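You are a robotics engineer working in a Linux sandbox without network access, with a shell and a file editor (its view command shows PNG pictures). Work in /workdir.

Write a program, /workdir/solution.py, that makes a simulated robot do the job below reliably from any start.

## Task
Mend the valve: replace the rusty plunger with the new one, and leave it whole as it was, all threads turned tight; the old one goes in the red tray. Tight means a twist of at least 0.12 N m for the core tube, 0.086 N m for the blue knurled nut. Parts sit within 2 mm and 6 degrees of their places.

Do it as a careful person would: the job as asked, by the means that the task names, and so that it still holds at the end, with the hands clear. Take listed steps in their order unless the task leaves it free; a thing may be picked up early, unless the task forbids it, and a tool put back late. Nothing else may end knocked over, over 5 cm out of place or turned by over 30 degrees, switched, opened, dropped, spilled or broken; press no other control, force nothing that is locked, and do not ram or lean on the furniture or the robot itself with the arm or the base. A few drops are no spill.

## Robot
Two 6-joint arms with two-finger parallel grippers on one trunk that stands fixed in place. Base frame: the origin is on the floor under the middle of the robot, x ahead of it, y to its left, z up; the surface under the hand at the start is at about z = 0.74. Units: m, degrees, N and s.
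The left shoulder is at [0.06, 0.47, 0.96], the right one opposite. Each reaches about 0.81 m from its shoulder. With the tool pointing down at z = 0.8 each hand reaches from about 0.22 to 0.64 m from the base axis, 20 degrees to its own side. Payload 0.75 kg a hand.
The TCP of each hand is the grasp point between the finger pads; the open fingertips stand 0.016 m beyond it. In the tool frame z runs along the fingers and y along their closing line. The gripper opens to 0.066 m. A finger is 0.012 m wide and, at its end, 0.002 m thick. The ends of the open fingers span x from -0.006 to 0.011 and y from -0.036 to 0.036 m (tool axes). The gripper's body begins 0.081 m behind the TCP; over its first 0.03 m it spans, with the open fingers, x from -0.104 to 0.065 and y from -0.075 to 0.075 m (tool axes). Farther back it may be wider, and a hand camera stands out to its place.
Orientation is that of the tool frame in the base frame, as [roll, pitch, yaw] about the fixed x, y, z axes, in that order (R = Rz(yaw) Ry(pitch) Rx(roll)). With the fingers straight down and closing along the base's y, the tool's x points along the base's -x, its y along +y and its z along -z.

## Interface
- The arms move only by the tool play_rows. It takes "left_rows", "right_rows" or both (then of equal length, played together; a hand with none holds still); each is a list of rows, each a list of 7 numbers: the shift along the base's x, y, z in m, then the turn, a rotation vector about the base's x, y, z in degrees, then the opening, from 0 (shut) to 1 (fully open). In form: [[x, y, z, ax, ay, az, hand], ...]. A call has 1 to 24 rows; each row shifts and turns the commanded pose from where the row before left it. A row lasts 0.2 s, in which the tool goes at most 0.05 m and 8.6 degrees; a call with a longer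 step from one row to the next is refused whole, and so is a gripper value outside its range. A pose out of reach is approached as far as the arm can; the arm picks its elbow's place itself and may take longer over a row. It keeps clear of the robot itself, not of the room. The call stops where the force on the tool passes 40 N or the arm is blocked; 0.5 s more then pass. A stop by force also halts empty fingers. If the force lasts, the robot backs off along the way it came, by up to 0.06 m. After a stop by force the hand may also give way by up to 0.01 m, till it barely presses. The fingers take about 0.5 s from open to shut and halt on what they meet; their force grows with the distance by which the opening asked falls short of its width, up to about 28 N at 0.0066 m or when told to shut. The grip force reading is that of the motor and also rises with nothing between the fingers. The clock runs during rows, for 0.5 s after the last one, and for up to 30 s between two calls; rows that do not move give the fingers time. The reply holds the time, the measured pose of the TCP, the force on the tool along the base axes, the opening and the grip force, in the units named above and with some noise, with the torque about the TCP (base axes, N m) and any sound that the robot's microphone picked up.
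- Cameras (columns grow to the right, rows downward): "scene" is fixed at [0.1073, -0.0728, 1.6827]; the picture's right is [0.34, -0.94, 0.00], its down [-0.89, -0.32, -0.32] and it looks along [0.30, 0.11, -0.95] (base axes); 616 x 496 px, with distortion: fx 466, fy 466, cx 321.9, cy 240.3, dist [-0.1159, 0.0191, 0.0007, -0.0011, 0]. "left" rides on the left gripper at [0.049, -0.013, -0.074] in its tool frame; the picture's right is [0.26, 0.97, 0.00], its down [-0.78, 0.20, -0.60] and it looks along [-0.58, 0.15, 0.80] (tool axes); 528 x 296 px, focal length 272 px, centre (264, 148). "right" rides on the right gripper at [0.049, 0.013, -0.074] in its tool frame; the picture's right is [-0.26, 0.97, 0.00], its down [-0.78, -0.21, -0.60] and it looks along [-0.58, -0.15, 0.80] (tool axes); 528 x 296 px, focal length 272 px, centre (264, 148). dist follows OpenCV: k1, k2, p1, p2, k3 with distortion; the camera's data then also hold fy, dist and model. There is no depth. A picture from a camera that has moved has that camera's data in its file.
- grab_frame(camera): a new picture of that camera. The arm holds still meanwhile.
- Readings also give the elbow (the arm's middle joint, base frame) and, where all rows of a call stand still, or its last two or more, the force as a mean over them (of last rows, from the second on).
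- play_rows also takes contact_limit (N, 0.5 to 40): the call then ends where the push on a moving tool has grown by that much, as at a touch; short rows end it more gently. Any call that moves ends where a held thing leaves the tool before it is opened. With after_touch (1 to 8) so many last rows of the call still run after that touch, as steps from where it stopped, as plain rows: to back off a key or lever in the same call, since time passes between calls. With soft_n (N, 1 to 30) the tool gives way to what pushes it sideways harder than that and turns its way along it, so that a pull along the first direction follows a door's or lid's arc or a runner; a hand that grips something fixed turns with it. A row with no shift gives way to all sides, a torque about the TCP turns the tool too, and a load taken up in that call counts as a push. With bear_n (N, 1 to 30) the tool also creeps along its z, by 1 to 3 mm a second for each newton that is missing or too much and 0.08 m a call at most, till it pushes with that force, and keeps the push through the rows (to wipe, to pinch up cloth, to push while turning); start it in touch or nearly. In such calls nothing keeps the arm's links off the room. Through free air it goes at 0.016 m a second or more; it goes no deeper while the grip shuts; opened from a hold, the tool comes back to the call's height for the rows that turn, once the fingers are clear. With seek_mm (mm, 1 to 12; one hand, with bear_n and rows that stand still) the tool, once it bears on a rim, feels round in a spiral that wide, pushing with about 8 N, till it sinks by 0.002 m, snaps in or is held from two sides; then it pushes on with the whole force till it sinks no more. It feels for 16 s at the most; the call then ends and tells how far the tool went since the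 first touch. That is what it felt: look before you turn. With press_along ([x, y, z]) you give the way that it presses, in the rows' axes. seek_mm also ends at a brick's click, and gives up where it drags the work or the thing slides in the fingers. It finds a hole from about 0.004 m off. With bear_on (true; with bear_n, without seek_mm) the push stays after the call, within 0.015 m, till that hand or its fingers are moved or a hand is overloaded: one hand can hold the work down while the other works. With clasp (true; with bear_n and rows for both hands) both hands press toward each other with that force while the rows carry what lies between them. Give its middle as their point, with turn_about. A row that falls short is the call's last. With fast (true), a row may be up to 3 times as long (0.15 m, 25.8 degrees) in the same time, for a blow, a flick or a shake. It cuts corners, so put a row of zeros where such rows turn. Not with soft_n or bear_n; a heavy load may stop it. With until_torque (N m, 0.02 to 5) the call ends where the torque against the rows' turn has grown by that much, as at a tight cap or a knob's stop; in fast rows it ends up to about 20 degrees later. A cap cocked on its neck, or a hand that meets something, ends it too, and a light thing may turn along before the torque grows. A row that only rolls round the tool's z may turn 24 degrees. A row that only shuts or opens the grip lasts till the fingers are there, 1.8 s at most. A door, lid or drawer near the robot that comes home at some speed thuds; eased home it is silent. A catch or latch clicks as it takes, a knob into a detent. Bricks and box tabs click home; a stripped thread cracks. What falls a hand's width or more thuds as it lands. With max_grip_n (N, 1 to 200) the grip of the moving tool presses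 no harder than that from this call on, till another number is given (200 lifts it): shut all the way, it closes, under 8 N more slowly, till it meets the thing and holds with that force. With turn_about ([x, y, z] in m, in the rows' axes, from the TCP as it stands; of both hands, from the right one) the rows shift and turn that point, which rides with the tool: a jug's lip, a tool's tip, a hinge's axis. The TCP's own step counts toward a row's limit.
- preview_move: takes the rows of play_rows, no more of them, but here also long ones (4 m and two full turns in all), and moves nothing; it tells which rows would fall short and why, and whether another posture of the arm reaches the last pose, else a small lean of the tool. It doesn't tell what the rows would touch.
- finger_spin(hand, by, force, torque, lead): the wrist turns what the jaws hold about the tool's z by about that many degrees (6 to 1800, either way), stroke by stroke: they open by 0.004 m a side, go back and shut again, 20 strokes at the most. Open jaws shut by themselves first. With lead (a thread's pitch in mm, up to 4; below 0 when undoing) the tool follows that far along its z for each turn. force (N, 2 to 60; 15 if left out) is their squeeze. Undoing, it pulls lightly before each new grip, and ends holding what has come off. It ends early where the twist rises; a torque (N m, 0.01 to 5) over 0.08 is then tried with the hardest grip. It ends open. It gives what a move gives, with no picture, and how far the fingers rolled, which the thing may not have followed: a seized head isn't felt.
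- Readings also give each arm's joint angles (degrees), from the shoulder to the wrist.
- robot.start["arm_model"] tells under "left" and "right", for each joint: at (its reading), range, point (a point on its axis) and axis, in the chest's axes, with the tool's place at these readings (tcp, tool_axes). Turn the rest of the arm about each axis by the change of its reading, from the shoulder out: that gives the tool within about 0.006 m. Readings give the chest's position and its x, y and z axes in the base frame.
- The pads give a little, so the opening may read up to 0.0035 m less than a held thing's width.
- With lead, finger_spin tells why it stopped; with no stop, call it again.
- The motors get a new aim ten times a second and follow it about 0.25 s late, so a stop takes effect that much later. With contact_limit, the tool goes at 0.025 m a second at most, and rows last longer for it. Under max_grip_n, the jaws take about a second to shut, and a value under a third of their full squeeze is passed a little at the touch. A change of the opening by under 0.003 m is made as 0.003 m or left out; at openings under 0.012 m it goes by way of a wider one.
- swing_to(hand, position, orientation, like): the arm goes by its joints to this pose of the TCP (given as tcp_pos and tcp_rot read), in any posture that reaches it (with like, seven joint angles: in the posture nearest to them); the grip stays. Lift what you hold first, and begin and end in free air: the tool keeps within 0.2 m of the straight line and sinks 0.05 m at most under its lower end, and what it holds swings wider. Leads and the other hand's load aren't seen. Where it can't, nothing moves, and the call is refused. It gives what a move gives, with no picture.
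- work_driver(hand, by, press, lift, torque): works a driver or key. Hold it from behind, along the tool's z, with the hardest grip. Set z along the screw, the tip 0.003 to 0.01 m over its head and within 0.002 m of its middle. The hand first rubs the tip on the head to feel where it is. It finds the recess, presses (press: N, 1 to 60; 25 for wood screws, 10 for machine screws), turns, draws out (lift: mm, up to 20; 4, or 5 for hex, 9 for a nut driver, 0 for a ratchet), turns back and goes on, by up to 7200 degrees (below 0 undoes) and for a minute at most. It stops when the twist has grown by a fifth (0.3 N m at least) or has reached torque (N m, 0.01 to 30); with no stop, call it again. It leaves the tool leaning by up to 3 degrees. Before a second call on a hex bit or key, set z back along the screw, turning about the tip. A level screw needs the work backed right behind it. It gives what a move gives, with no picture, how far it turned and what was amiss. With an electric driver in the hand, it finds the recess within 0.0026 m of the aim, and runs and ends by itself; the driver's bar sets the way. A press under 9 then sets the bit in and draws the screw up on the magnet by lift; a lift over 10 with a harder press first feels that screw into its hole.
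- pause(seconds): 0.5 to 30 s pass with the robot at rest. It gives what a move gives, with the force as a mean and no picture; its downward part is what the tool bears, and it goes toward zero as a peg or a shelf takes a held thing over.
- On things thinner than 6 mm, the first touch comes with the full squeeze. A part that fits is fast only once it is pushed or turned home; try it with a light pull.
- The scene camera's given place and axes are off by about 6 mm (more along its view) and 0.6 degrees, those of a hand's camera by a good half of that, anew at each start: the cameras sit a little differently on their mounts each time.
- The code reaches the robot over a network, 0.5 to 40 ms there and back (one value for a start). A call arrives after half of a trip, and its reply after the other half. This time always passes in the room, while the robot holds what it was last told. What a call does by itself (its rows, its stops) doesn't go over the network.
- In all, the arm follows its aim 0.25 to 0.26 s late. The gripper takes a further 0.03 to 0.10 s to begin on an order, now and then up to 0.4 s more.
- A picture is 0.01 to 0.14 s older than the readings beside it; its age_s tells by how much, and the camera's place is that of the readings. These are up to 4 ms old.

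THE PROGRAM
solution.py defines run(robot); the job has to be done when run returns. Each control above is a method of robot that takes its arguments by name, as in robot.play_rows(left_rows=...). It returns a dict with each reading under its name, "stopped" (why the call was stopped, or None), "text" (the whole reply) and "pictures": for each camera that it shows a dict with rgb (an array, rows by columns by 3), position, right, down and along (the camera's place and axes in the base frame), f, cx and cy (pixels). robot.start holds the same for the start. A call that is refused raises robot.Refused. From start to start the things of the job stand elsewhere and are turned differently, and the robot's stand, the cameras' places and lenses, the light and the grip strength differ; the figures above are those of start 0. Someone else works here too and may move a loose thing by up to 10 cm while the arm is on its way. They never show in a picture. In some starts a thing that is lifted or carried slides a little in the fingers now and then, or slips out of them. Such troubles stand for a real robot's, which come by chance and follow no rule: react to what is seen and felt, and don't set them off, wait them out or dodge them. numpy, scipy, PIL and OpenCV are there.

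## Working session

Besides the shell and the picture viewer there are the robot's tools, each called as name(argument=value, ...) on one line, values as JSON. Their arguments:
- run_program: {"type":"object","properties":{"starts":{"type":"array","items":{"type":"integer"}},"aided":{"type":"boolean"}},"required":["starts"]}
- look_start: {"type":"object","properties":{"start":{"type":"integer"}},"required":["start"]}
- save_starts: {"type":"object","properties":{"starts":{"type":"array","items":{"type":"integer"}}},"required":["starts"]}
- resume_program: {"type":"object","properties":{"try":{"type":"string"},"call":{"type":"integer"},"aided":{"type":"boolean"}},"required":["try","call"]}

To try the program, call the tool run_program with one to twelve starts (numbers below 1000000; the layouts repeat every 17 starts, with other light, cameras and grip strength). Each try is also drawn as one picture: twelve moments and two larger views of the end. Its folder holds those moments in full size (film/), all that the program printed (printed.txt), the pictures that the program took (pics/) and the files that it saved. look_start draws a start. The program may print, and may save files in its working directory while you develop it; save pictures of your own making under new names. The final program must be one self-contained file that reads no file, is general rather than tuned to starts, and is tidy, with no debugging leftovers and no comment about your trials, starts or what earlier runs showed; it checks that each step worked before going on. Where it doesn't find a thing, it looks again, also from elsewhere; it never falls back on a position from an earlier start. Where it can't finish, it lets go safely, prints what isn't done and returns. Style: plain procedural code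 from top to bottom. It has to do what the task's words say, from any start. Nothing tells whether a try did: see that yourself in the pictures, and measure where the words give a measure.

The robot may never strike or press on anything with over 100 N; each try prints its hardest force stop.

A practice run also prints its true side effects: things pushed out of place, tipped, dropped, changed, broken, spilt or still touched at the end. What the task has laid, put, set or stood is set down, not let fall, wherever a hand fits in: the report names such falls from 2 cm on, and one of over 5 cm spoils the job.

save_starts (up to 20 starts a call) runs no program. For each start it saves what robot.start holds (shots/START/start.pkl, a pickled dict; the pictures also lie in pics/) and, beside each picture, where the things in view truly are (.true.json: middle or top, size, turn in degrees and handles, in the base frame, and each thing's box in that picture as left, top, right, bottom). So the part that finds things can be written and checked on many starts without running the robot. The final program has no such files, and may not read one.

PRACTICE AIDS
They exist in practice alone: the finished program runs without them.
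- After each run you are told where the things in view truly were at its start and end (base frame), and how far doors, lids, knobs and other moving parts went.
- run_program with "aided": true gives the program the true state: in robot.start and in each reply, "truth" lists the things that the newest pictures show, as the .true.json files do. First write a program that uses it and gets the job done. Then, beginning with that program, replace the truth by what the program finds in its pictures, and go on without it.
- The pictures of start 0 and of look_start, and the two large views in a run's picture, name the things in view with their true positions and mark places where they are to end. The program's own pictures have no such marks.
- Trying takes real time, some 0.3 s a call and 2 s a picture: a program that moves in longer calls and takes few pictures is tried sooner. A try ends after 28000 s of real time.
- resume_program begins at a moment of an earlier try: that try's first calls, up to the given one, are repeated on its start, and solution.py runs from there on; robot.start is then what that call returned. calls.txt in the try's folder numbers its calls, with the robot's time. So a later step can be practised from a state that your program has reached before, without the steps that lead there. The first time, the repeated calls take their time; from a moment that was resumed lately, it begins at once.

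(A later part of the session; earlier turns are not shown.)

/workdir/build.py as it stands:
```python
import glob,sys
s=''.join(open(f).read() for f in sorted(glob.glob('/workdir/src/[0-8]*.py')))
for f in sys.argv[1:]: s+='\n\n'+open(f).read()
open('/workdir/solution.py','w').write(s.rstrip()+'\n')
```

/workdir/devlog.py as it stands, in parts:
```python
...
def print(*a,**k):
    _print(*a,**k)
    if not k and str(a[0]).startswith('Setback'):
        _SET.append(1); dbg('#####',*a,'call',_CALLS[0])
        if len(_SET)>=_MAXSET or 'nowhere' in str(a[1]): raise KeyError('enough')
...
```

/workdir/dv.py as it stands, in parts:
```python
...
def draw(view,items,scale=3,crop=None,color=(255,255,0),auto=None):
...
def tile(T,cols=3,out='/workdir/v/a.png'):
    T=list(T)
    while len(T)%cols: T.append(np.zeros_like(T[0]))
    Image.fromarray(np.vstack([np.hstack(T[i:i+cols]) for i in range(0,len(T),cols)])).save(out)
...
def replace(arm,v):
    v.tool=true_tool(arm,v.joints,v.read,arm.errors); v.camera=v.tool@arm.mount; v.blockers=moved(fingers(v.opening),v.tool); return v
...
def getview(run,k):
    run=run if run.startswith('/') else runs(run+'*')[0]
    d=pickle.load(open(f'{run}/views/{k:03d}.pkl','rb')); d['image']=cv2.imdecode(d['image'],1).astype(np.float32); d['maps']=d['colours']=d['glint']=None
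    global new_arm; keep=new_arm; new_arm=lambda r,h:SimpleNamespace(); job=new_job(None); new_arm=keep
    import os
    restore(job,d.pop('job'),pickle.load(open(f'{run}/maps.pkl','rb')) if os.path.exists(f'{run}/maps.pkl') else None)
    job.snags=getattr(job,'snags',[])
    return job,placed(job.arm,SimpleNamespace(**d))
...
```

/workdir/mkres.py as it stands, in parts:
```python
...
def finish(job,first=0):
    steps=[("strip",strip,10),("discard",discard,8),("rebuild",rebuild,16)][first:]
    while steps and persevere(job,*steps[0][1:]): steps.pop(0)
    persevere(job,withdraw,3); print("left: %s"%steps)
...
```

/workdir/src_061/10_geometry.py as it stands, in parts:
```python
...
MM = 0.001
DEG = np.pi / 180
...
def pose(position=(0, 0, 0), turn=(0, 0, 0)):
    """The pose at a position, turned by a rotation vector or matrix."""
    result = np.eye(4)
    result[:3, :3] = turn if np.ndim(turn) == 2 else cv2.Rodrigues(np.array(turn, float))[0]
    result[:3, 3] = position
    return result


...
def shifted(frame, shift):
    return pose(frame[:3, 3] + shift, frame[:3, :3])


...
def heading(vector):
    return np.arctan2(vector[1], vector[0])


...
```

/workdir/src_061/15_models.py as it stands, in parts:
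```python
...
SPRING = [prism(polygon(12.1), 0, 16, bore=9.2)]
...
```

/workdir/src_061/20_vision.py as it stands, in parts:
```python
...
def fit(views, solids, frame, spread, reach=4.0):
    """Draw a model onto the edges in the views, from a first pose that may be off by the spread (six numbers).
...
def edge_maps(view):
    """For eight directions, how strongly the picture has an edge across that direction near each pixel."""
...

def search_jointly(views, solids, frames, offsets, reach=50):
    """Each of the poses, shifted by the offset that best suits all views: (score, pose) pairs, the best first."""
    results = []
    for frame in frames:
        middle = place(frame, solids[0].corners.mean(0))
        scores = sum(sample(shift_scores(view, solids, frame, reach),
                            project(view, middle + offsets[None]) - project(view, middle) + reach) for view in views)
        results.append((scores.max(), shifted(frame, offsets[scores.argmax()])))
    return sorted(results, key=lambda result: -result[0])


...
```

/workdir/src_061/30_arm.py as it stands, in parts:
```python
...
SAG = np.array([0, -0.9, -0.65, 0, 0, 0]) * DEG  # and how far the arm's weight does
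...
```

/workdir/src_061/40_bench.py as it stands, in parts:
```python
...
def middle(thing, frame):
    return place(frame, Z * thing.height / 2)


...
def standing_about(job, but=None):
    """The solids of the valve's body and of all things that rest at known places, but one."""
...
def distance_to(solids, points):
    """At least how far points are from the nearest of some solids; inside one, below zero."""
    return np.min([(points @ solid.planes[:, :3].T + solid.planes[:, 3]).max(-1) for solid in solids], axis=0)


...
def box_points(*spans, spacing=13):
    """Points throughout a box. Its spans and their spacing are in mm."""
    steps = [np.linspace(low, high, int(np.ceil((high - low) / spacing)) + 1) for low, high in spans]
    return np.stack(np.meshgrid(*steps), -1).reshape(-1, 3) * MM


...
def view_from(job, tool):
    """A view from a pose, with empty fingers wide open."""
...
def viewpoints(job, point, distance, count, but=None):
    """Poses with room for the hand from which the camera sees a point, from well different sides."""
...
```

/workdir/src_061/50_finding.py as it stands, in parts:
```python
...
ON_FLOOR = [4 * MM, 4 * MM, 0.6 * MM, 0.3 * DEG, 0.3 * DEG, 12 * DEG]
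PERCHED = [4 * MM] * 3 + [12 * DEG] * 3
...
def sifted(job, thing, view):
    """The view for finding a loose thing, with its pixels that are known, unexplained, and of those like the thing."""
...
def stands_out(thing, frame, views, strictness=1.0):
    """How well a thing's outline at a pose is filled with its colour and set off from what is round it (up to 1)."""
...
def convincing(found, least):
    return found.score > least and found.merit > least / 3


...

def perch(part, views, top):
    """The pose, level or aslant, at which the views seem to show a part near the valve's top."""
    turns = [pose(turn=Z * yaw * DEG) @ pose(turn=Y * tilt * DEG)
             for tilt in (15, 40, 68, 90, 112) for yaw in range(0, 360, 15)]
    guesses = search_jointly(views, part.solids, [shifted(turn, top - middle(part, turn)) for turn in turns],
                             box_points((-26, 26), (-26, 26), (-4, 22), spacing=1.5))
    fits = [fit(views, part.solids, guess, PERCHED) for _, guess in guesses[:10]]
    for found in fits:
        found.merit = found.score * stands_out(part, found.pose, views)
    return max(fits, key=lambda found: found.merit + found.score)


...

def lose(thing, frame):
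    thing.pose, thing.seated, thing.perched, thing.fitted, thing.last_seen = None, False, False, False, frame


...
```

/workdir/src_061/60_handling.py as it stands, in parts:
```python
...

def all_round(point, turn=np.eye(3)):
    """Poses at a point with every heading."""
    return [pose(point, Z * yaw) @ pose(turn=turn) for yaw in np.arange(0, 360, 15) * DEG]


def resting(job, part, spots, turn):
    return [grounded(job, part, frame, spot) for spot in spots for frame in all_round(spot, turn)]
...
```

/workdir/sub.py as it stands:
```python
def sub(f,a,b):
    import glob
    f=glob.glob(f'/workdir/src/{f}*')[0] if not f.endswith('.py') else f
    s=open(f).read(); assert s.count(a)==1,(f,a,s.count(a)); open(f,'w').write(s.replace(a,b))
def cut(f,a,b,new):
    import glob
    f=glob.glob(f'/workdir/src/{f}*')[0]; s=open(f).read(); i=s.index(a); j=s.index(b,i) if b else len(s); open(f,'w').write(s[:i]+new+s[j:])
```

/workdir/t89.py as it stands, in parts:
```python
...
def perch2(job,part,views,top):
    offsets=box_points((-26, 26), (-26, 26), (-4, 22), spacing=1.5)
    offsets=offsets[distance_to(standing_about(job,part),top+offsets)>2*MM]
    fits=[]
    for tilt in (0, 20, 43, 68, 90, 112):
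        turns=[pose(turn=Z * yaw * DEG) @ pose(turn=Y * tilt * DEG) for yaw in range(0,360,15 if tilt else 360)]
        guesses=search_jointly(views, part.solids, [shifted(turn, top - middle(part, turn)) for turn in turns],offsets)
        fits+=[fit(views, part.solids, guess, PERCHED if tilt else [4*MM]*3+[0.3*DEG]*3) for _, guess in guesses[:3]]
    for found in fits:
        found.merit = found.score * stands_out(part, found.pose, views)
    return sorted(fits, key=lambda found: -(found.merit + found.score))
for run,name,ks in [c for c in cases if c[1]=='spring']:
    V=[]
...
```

View /workdir/v/a.png

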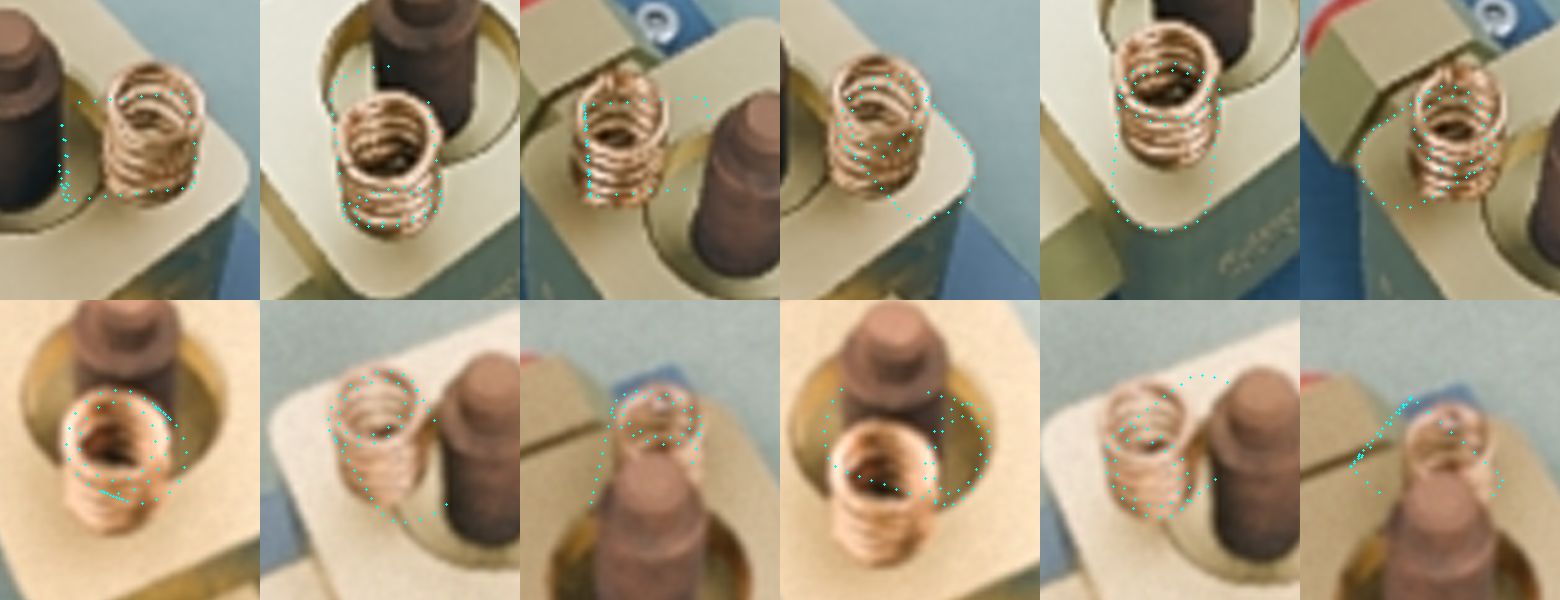

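```bash
cd /workdir && python - <<'EOF'
s=open('t89.py').read()
s=s.replace("guesses=search_jointly(views,","guesses=search_jointly([SimpleNamespace(**{**vars(v),'blockers':v.fingers}) for v in views],")
s=s.replace("for run,name,ks in [c for c in cases if c[1]=='spring']:","for run,name,ks in cases:")
s=s.replace("    fits=[]\n","    fits=[]; [edge_maps(v) for v in views]\n")
open('t89.py','w').write(s)
EOF
python t89.py
```

```text
049_start86 spring [48, 49, 50] truth ([0.567, 0.136, 0.746], 90) valve [380.12 153.74 739.06] 1.4 1.3
     old 0.44 0.14 67 [378.11 154.66 802.06] [ 0.66 -0.42 -0.62]
     new 0.49 0.02 106 [378.36 147.02 824.  ] [-0.05 -0.91  0.41]
     2nd 0.49 0.02 103 [378.41 146.81 823.61] [ 0.05  0.91 -0.41]
     up 0.39 0.08 118 [371.9  158.6  819.05] [-0. -0.  1.]
049_start87 core tube [57, 58, 59] truth ([0.516, 0.44, 0.754], 104) valve [378.51 199.87 739.43] 2.4 2.4
     old 0.30 0.29 409 [374.68 192.14 812.25] [0.15 0.25 0.96]
     new 0.28 0.28 435 [367.2  208.91 821.14] [-0.31  0.01  0.95]
     2nd 0.28 0.27 424 [371.15 195.32 813.7 ] [ 0.01 -0.6   0.8 ]
     up 0.27 0.26 430 [372.89 190.81 817.32] [-0.  0.  1.]
049_start87 core tube [125, 126, 127] truth ([0.516, 0.44, 0.754], 104) valve [378.51 199.87 739.43] 2.3 2.2
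     old 0.30 0.29 397 [374.48 190.66 808.72] [0.15 0.25 0.96]
     new 0.30 0.29 406 [374.86 191.32 808.43] [0.17 0.3  0.94]
     2nd 0.28 0.27 421 [371.22 195.02 812.69] [ 0.   -0.62  0.79]
     up 0.26 0.26 432 [373.02 190.59 817.1 ] [0. 0. 1.]
049_start89 new plunger [68, 69, 70] truth ([0.42, 0.196, 0.808], 70) valve [428.17 203.76 739.71] 2.0 2.0
     old 0.68 0.63 229 [423.57 194.71 807.85] [-0.46 -0.82  0.35]
     new 0.68 0.63 229 [423.57 194.71 807.85] [-0.46 -0.82  0.35]
     2nd 0.54 0.48 227 [423.27 194.09 805.54] [-0.48 -0.86  0.15]
     up 0.44 0.37 226 [426.95 200.11 805.73] [ 0. -0.  1.]
049_start89 spring [142, 143, 144] truth ([0.421, 0.238, 0.794], 10) valve [428.17 203.76 739.71] 1.5 1.3
     old 0.46 0.14 133 [420.76 227.33 820.05] [ 0.01 -0.95  0.31]
     new 0.47 0.18 85 [424.81 212.38 807.97] [-0.19  0.16  0.97]
     2nd 0.45 0.18 87 [424.56 212.47 808.78] [-0.11  0.19  0.98]
     up 0.45 0.17 85 [424.38 212.18 811.3 ] [-0.  0.  1.]
049_start95 spring [50, 51, 52] truth None valve [423.13 149.15 740.45] 1.3 1.2
     old 0.46 0.19 81 [421.16 151.56 806.57] [-0.87  0.05  0.48]
     new 0.40 0.31 125 [412.1  155.78 819.91] [0.11 0.82 0.56]
     2nd 0.39 0.31 125 [412.22 156.01 820.1 ] [0.15 0.79 0.59]
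     up 0.29 0.23 123 [412.9  154.19 817.92] [-0. -0.  1.]
049_start95 spring [74, 75, 76] truth None valve [423.13 149.15 740.45] 1.2 1.2
     old 0.52 0.32 75 [422.26 152.86 806.12] [-0.92 -0.13  0.37]
     new 0.47 0.30 92 [421.56 158.68 809.99] [-0.35  0.17  0.92]
     2nd 0.44 0.31 127 [412.11 155.7  819.89] [0.16 0.78 0.6 ]
     up 0.33 0.24 121 [413.18 153.95 818.45] [ 0. -0.  1.]
051_start102 new plunger [70, 71, 72] truth ([0.479, 0.407, 0.007], 90) valve [421.94  91.58 740.02] 1.7 1.6
     old 0.44 0.14 231 [420.85  88.85 806.16] [-0.06 -0.22  0.97]
     new 0.38 0.25 227 [432.67  75.46 805.46] [-0.71  0.2   0.67]
     2nd 0.39 0.23 211 [434.24  86.93 810.17] [ 0.25 -0.86 -0.45]
     up 0.47 0.11 222 [421.56  91.53 804.99] [-0.  0.  1.]
051_start103 rusty plunger [62, 63, 64] truth ([0.379, 0.165, 0.808], 66) valve [380.77 153.28 739.77] 1.7 1.6
     old 0.75 0.72 229 [384.88 163.61 807.82] [0.41 0.82 0.4 ]
     new 0.75 0.72 229 [384.88 163.61 807.82] [0.41 0.82 0.4 ]
     2nd 0.60 0.55 211 [382.02 157.74 804.66] [-0.41 -0.82 -0.41]
     up 0.39 0.33 230 [387.21 167.92 807.1 ] [-0.  0.  1.]
051_start94 spring [52, 53, 54] truth ([0.413, 0.019, 0.81], 0) valve [411.89  -5.53 738.97] 1.2 1.2
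     old 0.64 0.59 111 [403.93   7.12 807.69] [ 0.86 -0.52  0.03]
     new 0.73 0.68 130 [400.64   8.86 808.94] [-0.  0.  1.]
     2nd 0.65 0.61 126 [402.67   6.89 807.41] [-0.25  0.32  0.91]
     up 0.73 0.68 130 [400.64   8.86 808.94] [-0.  0.  1.]
{'name': 'plunger spring', 'centre': [0.413, 0.019, 0.81], 'size': [0.013, 0.013, 0.017], 'yaw': -91.0, 'tilt': 0, 'foot_top_z': [0.802, 0.819]}
053_start128 rusty plunger [51, 52, 53] truth ([0.432, -0.002, 0.808], 71) valve [412.27  -4.98 738.3 ] 1.8 1.7
     old 0.67 0.64 226 [419.06 -12.21 805.64] [ 0.65 -0.69  0.31]
     new 0.67 0.64 226 [419.06 -12.21 805.64] [ 0.65 -0.69  0.31]
     2nd 0.58 0.54 215 [418.73 -12.31 806.73] [ 0.7  -0.7   0.15]
     up 0.44 0.27 243 [407.16  -1.12 812.59] [0. 0. 1.]
054_start132 new plunger [61, 62, 63] truth ([0.384, 0.15, 0.808], 69) valve [379.78 149.63 740.78] 1.7 1.7
     old 0.68 0.62 224 [388.8 144.7 808.9] [ 0.8  -0.5   0.33]
     new 0.68 0.62 224 [388.8 144.7 808.9] [ 0.8  -0.5   0.33]
     2nd 0.63 0.58 223 [388.99 144.74 808.5 ] [ 0.83 -0.49  0.27]
     up 0.42 0.31 238 [374.5  153.38 814.15] [ 0. -0.  1.]
054_start135 rusty plunger [63, 64, 65] truth ([0.367, 0.18, 0.809], 89) valve [368.73 160.31 738.55] 1.7 1.6
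     old 0.56 0.53 232 [368.08 177.79 807.91] [-0.09  0.99 -0.05]
     new 0.56 0.53 232 [368.08 177.79 807.91] [-0.09  0.99 -0.05]
     2nd 0.52 0.49 222 [367.86 177.7  808.47] [-0.05  0.99 -0.14]
     up 0.28 0.23 240 [363.7  163.73 808.33] [-0. -0.  1.]
060_start148 spring [60, 61, 62] truth None valve [429.46 253.22 741.62] 1.2 1.2
     old 0.36 0.18 98 [444.45 252.41 816.92] [1.   0.01 0.03]
     new 0.43 0.36 131 [416.68 257.38 821.  ] [-0.03  0.83  0.56]
     2nd 0.39 0.32 130 [416.7  257.42 820.98] [0.   0.83 0.55]
     up 0.35 0.31 122 [419.47 255.67 823.89] [0. 0. 1.]
061_start163 spring [55, 56, 57] truth ([0.432, 0.167, 0.81], 0) valve [424.   148.49 740.66] 1.2 1.2
     old 0.42 0.20 87 [421.81 150.74 806.43] [-0.86  0.15  0.49]
     new 0.64 0.49 116 [431.58 161.14 810.96] [-0.  0.  1.]
     2nd 0.57 0.45 111 [429.94 159.47 811.61] [0.25 0.29 0.92]
     up 0.64 0.49 116 [431.58 161.14 810.96] [-0.  0.  1.]
{'name': 'plunger spring', 'centre': [0.432, 0.167, 0.81], 'size': [0.013, 0.013, 0.017], 'yaw': -99.0, 'tilt': 0, 'foot_top_z': [0.802, 0.819]}
```

View /workdir/v/a.png

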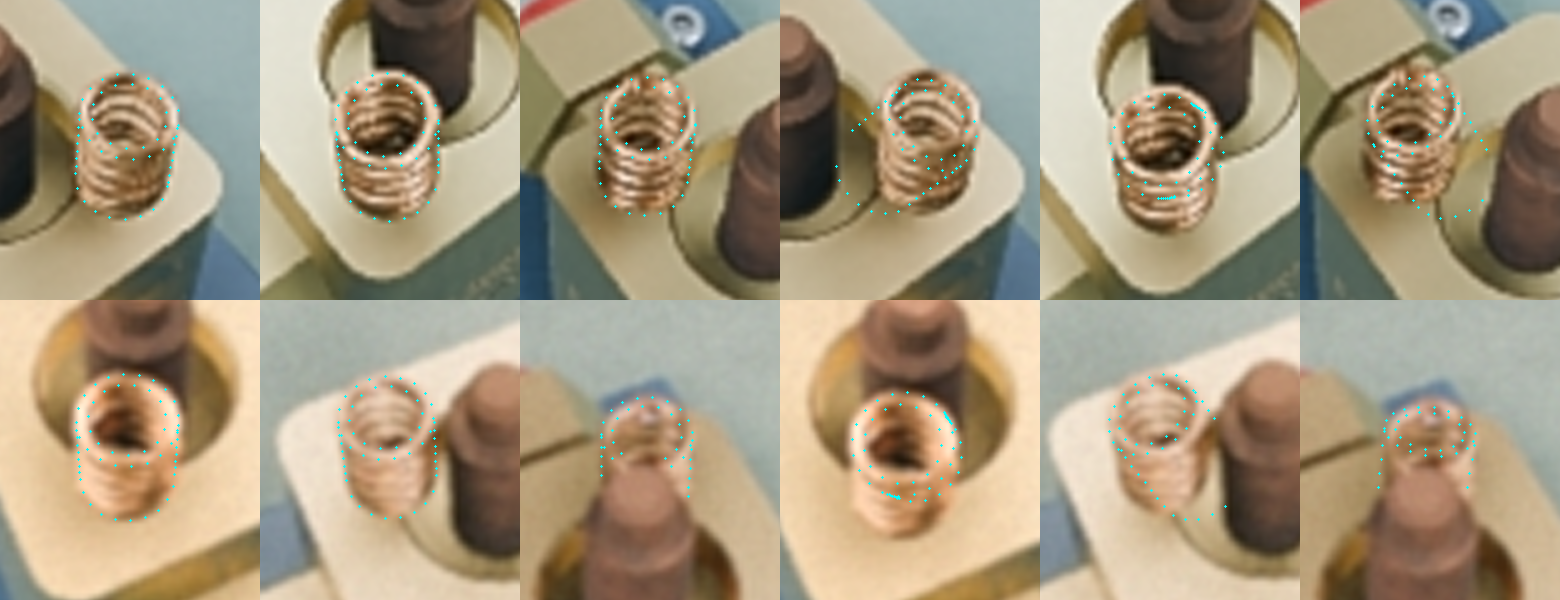

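```bash
cd /workdir && python - <<'EOF'
from sub import *
cut('50','def perch(','def lose(','''def perch(job, part, views, top):
    """The pose, level or aslant, at which the views seem to show a part near the valve's top."""
    unhidden = [SimpleNamespace(**{**vars(view), "blockers": view.fingers}) for view in views]
    offsets, fits = box_points((-36, 36), (-36, 36), (-18, 22), spacing=1.5), []
    offsets = offsets[distance_to(standing_about(job, part), top + offsets) > 2 * MM]
    for tilt in np.array([0, 20, 43, 68, 90, 112]) * DEG:
        turns = [frame @ pose(turn=Y * tilt) for frame in all_round(top)] if tilt else [pose()]
        centred = [shifted(turn, top - middle(part, turn)) for turn in turns]
        fits += [fit(views, part.solids, guess, PERCHED if tilt else PERCHED[:3] + ON_FLOOR[3:])
                 for _, guess in search_jointly(unhidden, part.solids, centred, offsets)[:3]]
    for found in fits:
        found.merit = found.score * stands_out(part, found.pose, views)
    return max(fits, key=lambda found: found.merit + found.score)


def on_valve(job, part):
    """Look whether a part has come to rest on top of the valve."""
    top = job.valve[:3, 3] + Z * (121 if job.coil.seated else 69) * MM
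    part.perched = True
    views = [sifted(job, part, view_from(job, tool)) for tool in viewpoints(job, top, 0.18, 3)]
    found = perch(job, part, views, top) if views else None
    part.perched = found is not None and convincing(found, 0.5)
    if part.perched:
        part.pose = part.last_seen = found.pose
    return part.perched


''')
sub('20','def search_jointly(views, solids, frames, offsets, reach=50):','def search_jointly(views, solids, frames, offsets, reach=70):')
# all_round belongs with the geometry now
sub('60','''def all_round(point, turn=np.eye(3)):
    """Poses at a point with every heading."""
    return [pose(point, Z * yaw) @ pose(turn=turn) for yaw in np.arange(0, 360, 15) * DEG]


''','')
EOF
sed -n 1,110p src/10_geometry.py
```

```text
"""Mend the solenoid valve: strip it, bin the rusty plunger, fit the new one and rebuild it.

Lengths are in m and angles in radians unless a name says otherwise. A pose is a 4 x 4 matrix.
"""
from types import SimpleNamespace

import cv2
import numpy as np
from scipy.optimize import least_squares
from scipy.spatial import ConvexHull
from scipy.spatial.transform import Rotation

MM = 0.001
DEG = np.pi / 180
X, Y, Z = np.eye(3)
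TABLE = 0.74  # about; the valve's sightings refine it


class Setback(Exception):
    """A step has not worked, and has to be done afresh."""


# ---------------------------------------------------------------- poses

def unit(v):
    return v / np.maximum(np.linalg.norm(v, axis=-1, keepdims=True), 1e-12)


def pose(position=(0, 0, 0), turn=(0, 0, 0)):
    """The pose at a position, turned by a rotation vector or matrix."""
    result = np.eye(4)
    result[:3, :3] = turn if np.ndim(turn) == 2 else cv2.Rodrigues(np.array(turn, float))[0]
    result[:3, 3] = position
    return result


def inverse(frame):
    return pose(-frame[:3, :3].T @ frame[:3, 3], frame[:3, :3].T)


def place(frame, points):
    return np.asarray(points) @ frame[:3, :3].T + frame[:3, 3]


def nudged(frame, step):
    """The frame shifted by step[:3] and turned about its own origin by step[3:], in outer axes."""
    return pose(frame[:3, 3] + step[:3], pose(turn=step[3:])[:3, :3] @ frame[:3, :3])


def shifted(frame, shift):
    return pose(frame[:3, 3] + shift, frame[:3, :3])


def step_between(start, end):
    """The step that nudges one pose into another."""
    turn = Rotation.from_matrix(end[:3, :3] @ start[:3, :3].T).as_rotvec()
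    return np.r_[end[:3, 3] - start[:3, 3], turn]


def heading(vector):
    return np.arctan2(vector[1], vector[0])


def level(angle):
    return np.array([np.cos(angle), np.sin(angle), 0.0])


def wrapped(angle):
    return (angle + np.pi) % (2 * np.pi) - np.pi


# ---------------------------------------------------------------- solids

def polygon(across, sides=32):
    """A regular outline, given by its width across the flats; with many sides, a circle."""
    angles = (np.arange(sides) + 0.5) * 2 * np.pi / sides
    return np.c_[np.cos(angles), np.sin(angles)] * across / 2 / np.cos(np.pi / sides)


def rectangle(length, width, radius=0.0):
    corners = np.array([[1, 1], [-1, 1], [-1, -1], [1, -1]]) * [length / 2 - radius, width / 2 - radius]
    if not radius:
        return corners
    angles = (np.arange(4)[:, None] + np.linspace(0, 1, 6)) * np.pi / 2
    return (corners[:, None] + radius * np.stack([np.cos(angles), np.sin(angles)], -1)).reshape(-1, 2)


def hull(points):
    """A convex solid that can hide things but has no edges to be fitted."""
    planes = np.unique(ConvexHull(points).equations.round(7), axis=0)
    return SimpleNamespace(corners=np.array(points), planes=planes, backdrop=False)


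def prism(outline, bottom, top, frame=np.eye(4), bore=None, rims=(0, 1)):
    """A convex outline drawn out along z, in mm, with the rim of a bore on its ends."""
    outline, ends = np.array(outline) * MM, np.array([bottom, top]) * MM
    solid = hull(place(frame, [[*corner, z] for corner in outline for z in ends]))
    solid.outline, solid.ends, solid.frame, solid.rims = outline, ends, frame, rims
    solid.bore = bore
    return solid


def moved(solids, frame):
    """The solids, as things that hide others, at a pose."""
    back = inverse(frame)
    return [SimpleNamespace(corners=place(frame, solid.corners), planes=solid.planes @ back, backdrop=solid.backdrop)
            for solid in solids]


def hidden(points, eye, solids, margin):
```

```bash
cd /workdir && python - <<'EOF'
from sub import *
sub('10','''def heading(vector):''','''def all_round(point, turn=np.eye(3)):
    """Poses at a point with every heading."""
    return [pose(point, Z * yaw) @ pose(turn=turn) for yaw in np.arange(0, 360, 15) * DEG]


def heading(vector):''')
sub('50','''        turns = [frame @ pose(turn=Y * tilt) for frame in all_round(top)] if tilt else [pose()]
''','''        turns = all_round(top, Y * tilt) if tilt else [pose()]
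''')
sub('50','''    unhidden = [SimpleNamespace(**{**vars(view), "blockers": view.fingers}) for view in views]
''','''    unhidden = [SimpleNamespace(**{**vars(view), "blockers": view.fingers}) for view in views]  # for guesses at the axis
''')
EOF
sed -i 's/  # for guesses at the axis//' src/50_finding.py
cat > t90.py <<'EOF'
exec(open('t89.py').read().split('def perch2')[0])
T=[]
for run,name,ks in cases:
    V=[]
    for k in ks:
        job,v=getview(run,k); part=next(t for t in job.things if t.name==name); part.perched=True
        V.append(sifted(job,part,v))
    tn={'spring':'plunger spring','nut':'blue knurled nut','coil':'black coil'}.get(name,name); t=v.truth.get(tn)
    top = job.valve[:3, 3] + Z * (121 if job.coil.seated else 69) * MM
    t0=time.time(); f=perch(job,part,V,top)
    print(run,name,ks,'truth',t and (t['centre'],t.get('tilt')),'%.1fs'%(time.time()-t0),'%.2f %.2f'%(f.score,f.merit),convincing(f,.5),f.count,middle(part,f.pose)*1e3,f.pose[:3,2])
    if name=='spring': T+=[draw(v,[(SPRING,f.pose)],3.5,auto=(260,260),color=(0,255,255)) for v in V]
tile(T,6)
EOF
python t90.py
```

```text
Traceback (most recent call last):
  File "/workdir/t90.py", line 10, in <module>
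    t0=time.time(); f=perch(job,part,V,top)
                      ~~~~~^^^^^^^^^^^^^^^^
  File "lib", line 1273, in perch
  File "lib", line 380, in search_jointly
  File "lib", line 380, in <genexpr>
  File "lib", line 263, in sample
cv2.error: OpenCV(4.12.0) /io/opencv/modules/imgproc/src/imgwarp.cpp:1713: error: (-215:Assertion failed) dst.cols < SHRT_MAX && dst.rows < SHRT_MAX && src.cols < SHRT_MAX && src.rows < SHRT_MAX in function 'remap'
```

View /workdir/v/a.png

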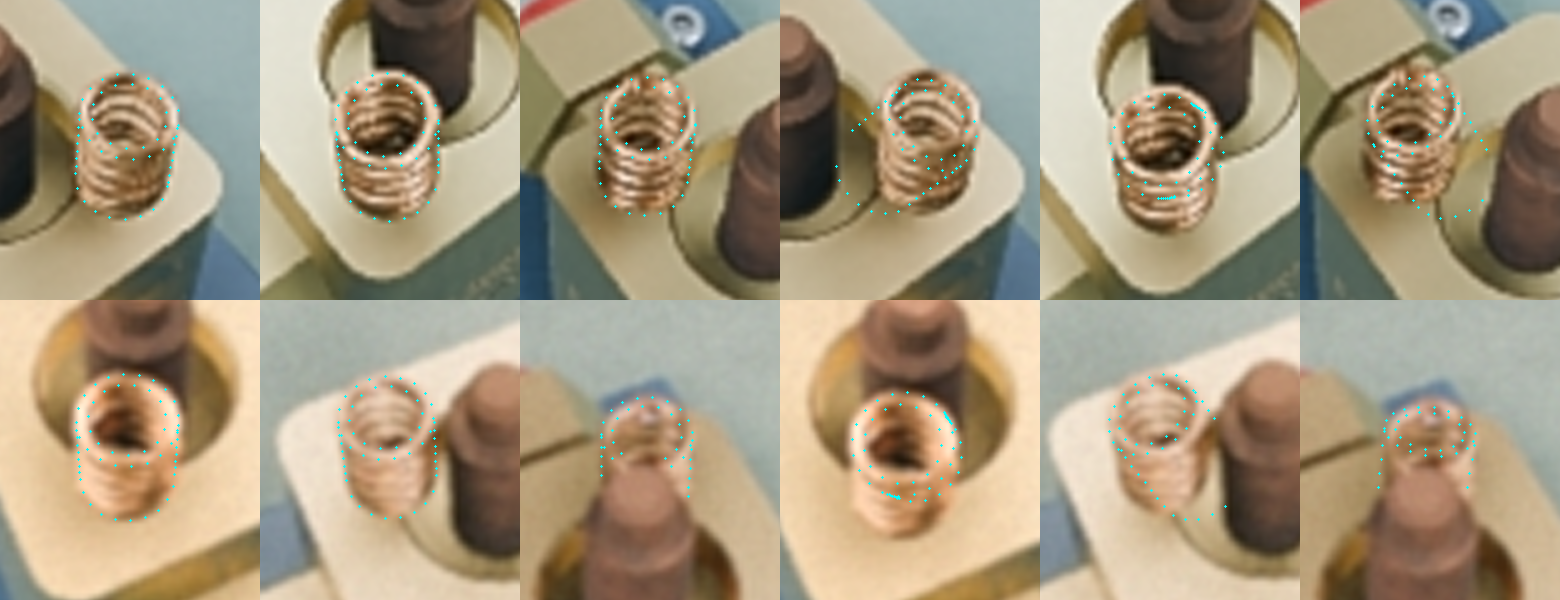

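```bash
cd /workdir && sed -i 's/(-18, 22), spacing=1.5)/(-18, 22), spacing=2)/' src/50_finding.py && python t90.py
```

```text
049_start86 spring [48, 49, 50] truth ([0.567, 0.136, 0.746], 90) 1.5s 0.51 0.11 False 120 [382.32 186.12 795.33] [ 0.   -0.98  0.19]
049_start87 core tube [57, 58, 59] truth ([0.516, 0.44, 0.754], 104) 2.6s 0.32 0.31 False 311 [378.68 163.24 789.62] [ 0.   -0.93 -0.36]
049_start87 core tube [125, 126, 127] truth ([0.516, 0.44, 0.754], 104) 2.6s 0.29 0.28 False 330 [379.63 166.86 787.19] [ 0.04 -0.87 -0.49]
049_start89 new plunger [68, 69, 70] truth ([0.42, 0.196, 0.808], 70) 1.9s 0.69 0.64 True 229 [423.6  194.75 807.9 ] [-0.46 -0.82  0.35]
049_start89 spring [142, 143, 144] truth ([0.421, 0.238, 0.794], 10) 1.5s 0.69 0.64 True 115 [423.87 235.83 791.63] [-0. -0.  1.]
049_start95 spring [50, 51, 52] truth None 1.5s 0.47 0.27 False 120 [425.43 181.68 797.51] [ 0.01  0.99 -0.17]
049_start95 spring [74, 75, 76] truth None 1.4s 0.53 0.23 True 43 [425.99 154.3  806.12] [-0.29 -0.88  0.38]
051_start102 new plunger [70, 71, 72] truth ([0.479, 0.407, 0.007], 90) 1.9s 0.37 0.27 False 227 [434.19  76.6  807.58] [-0.42  0.43  0.8 ]
051_start103 rusty plunger [62, 63, 64] truth ([0.379, 0.165, 0.808], 66) 1.9s 0.74 0.72 True 229 [384.89 163.61 807.8 ] [0.41 0.82 0.4 ]
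051_start94 spring [52, 53, 54] truth ([0.413, 0.019, 0.81], 0) 1.5s 0.72 0.68 True 130 [400.58   8.82 808.84] [-0. -0.  1.]
053_start128 rusty plunger [51, 52, 53] truth ([0.432, -0.002, 0.808], 71) 2.0s 0.67 0.64 True 224 [419.02 -12.22 805.66] [ 0.65 -0.69  0.31]
054_start132 new plunger [61, 62, 63] truth ([0.384, 0.15, 0.808], 69) 2.0s 0.68 0.63 True 224 [388.8  144.69 808.89] [ 0.8  -0.5   0.33]
054_start135 rusty plunger [63, 64, 65] truth ([0.367, 0.18, 0.809], 89) 1.9s 0.55 0.53 True 232 [368.08 177.8  807.85] [-0.09  0.99 -0.05]
060_start148 spring [60, 61, 62] truth None 1.5s 0.35 0.31 False 122 [419.39 255.69 823.91] [0. 0. 1.]
061_start163 spring [55, 56, 57] truth ([0.432, 0.167, 0.81], 0) 1.5s 0.64 0.50 True 115 [431.57 161.15 810.93] [-0.  0.  1.]
```

View /workdir/v/a.png

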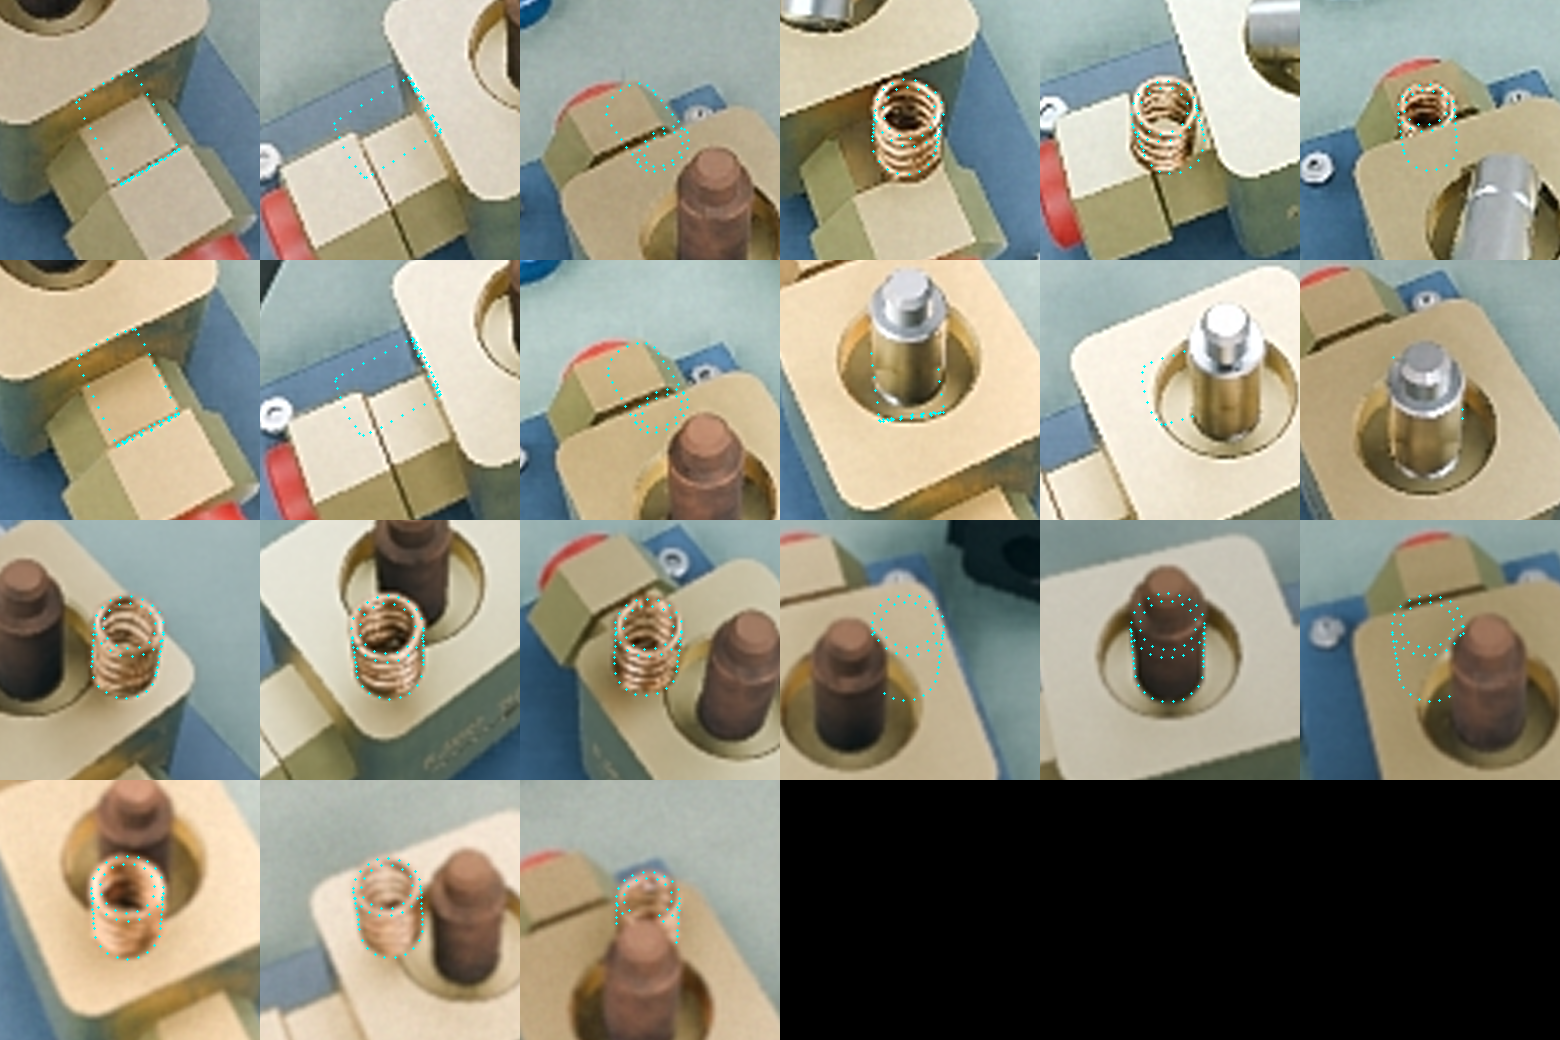

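```bash
cd /workdir && python - <<'EOF'
from sub import *
sub('50','found is not None and convincing(found, 0.5)','found is not None and found.merit > 0.42')
EOF
cat > b5.py <<'EOF'
def body(job):
    job.arm.aim=job.arm.joints+SAG; job.arm.grip=1.0
    lose(job.spring,job.spring.last_seen); finish(job,0)
EOF
python mkres.py 061_start163 55 b5.py
```

```text
061_start163 422 ['strip', 'hunt', 'on_valve']
```

resume_program(try="061_start163", call=422, aided=true)

```text
start 163: the program ran to its end; ended at 1593 s after 678 calls; force stops 0; side effects: none; picture: runs/064_start163/film.png
truly, at the start (base frame, m): new plunger middle [0.277, 0.113, 0.763], turned 133.0 degrees; black coil middle [0.425, 0.151, 0.834], turned -90.0 degrees; core tube middle [0.425, 0.155, 0.83], turned -90.0 degrees; blue knurled nut middle [0.425, 0.155, 0.86], turned -90.0 degrees; reject tray top [0.504, 0.019, 0.744], turned -129.0 degrees; plunger holder middle [0.395, -0.035, 0.75], turned -90.0 degrees; red tray middle [0.504, 0.019, 0.752], turned -129.0 degrees; red lead middle [0.333, -0.311, 0.745]; blue lead middle [0.363, -0.323, 0.746]
truly, at the end (base frame, m): black coil middle [0.425, 0.151, 0.834], turned -89.0 degrees; core tube middle [0.425, 0.155, 0.83], turned 28.0 degrees; blue knurled nut middle [0.425, 0.155, 0.86], turned -49.0 degrees; red lead middle [0.333, -0.311, 0.745]; blue lead middle [0.363, -0.323, 0.746]; blue plug middle [0.386, -0.373, 0.747], turned -90.0 degrees; red plug middle [0.386, -0.419, 0.747], turned -90.0 degrees; plunger holder middle [0.395, -0.035, 0.75], turned -90.0 degrees
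left: []
```

```bash
cd /workdir && sed 's/^_P=.*/_P={"nut":.7,"coil":0,"core tube":.9,"spring":0,"rusty plunger":0,"new plunger":0}; _NDROP=2; _SPAN=0.03/' drops.py > drops2.py && python build.py devlog.py drops2.py && awk 'length>120' src/*.py
```

```text
(no output)
```

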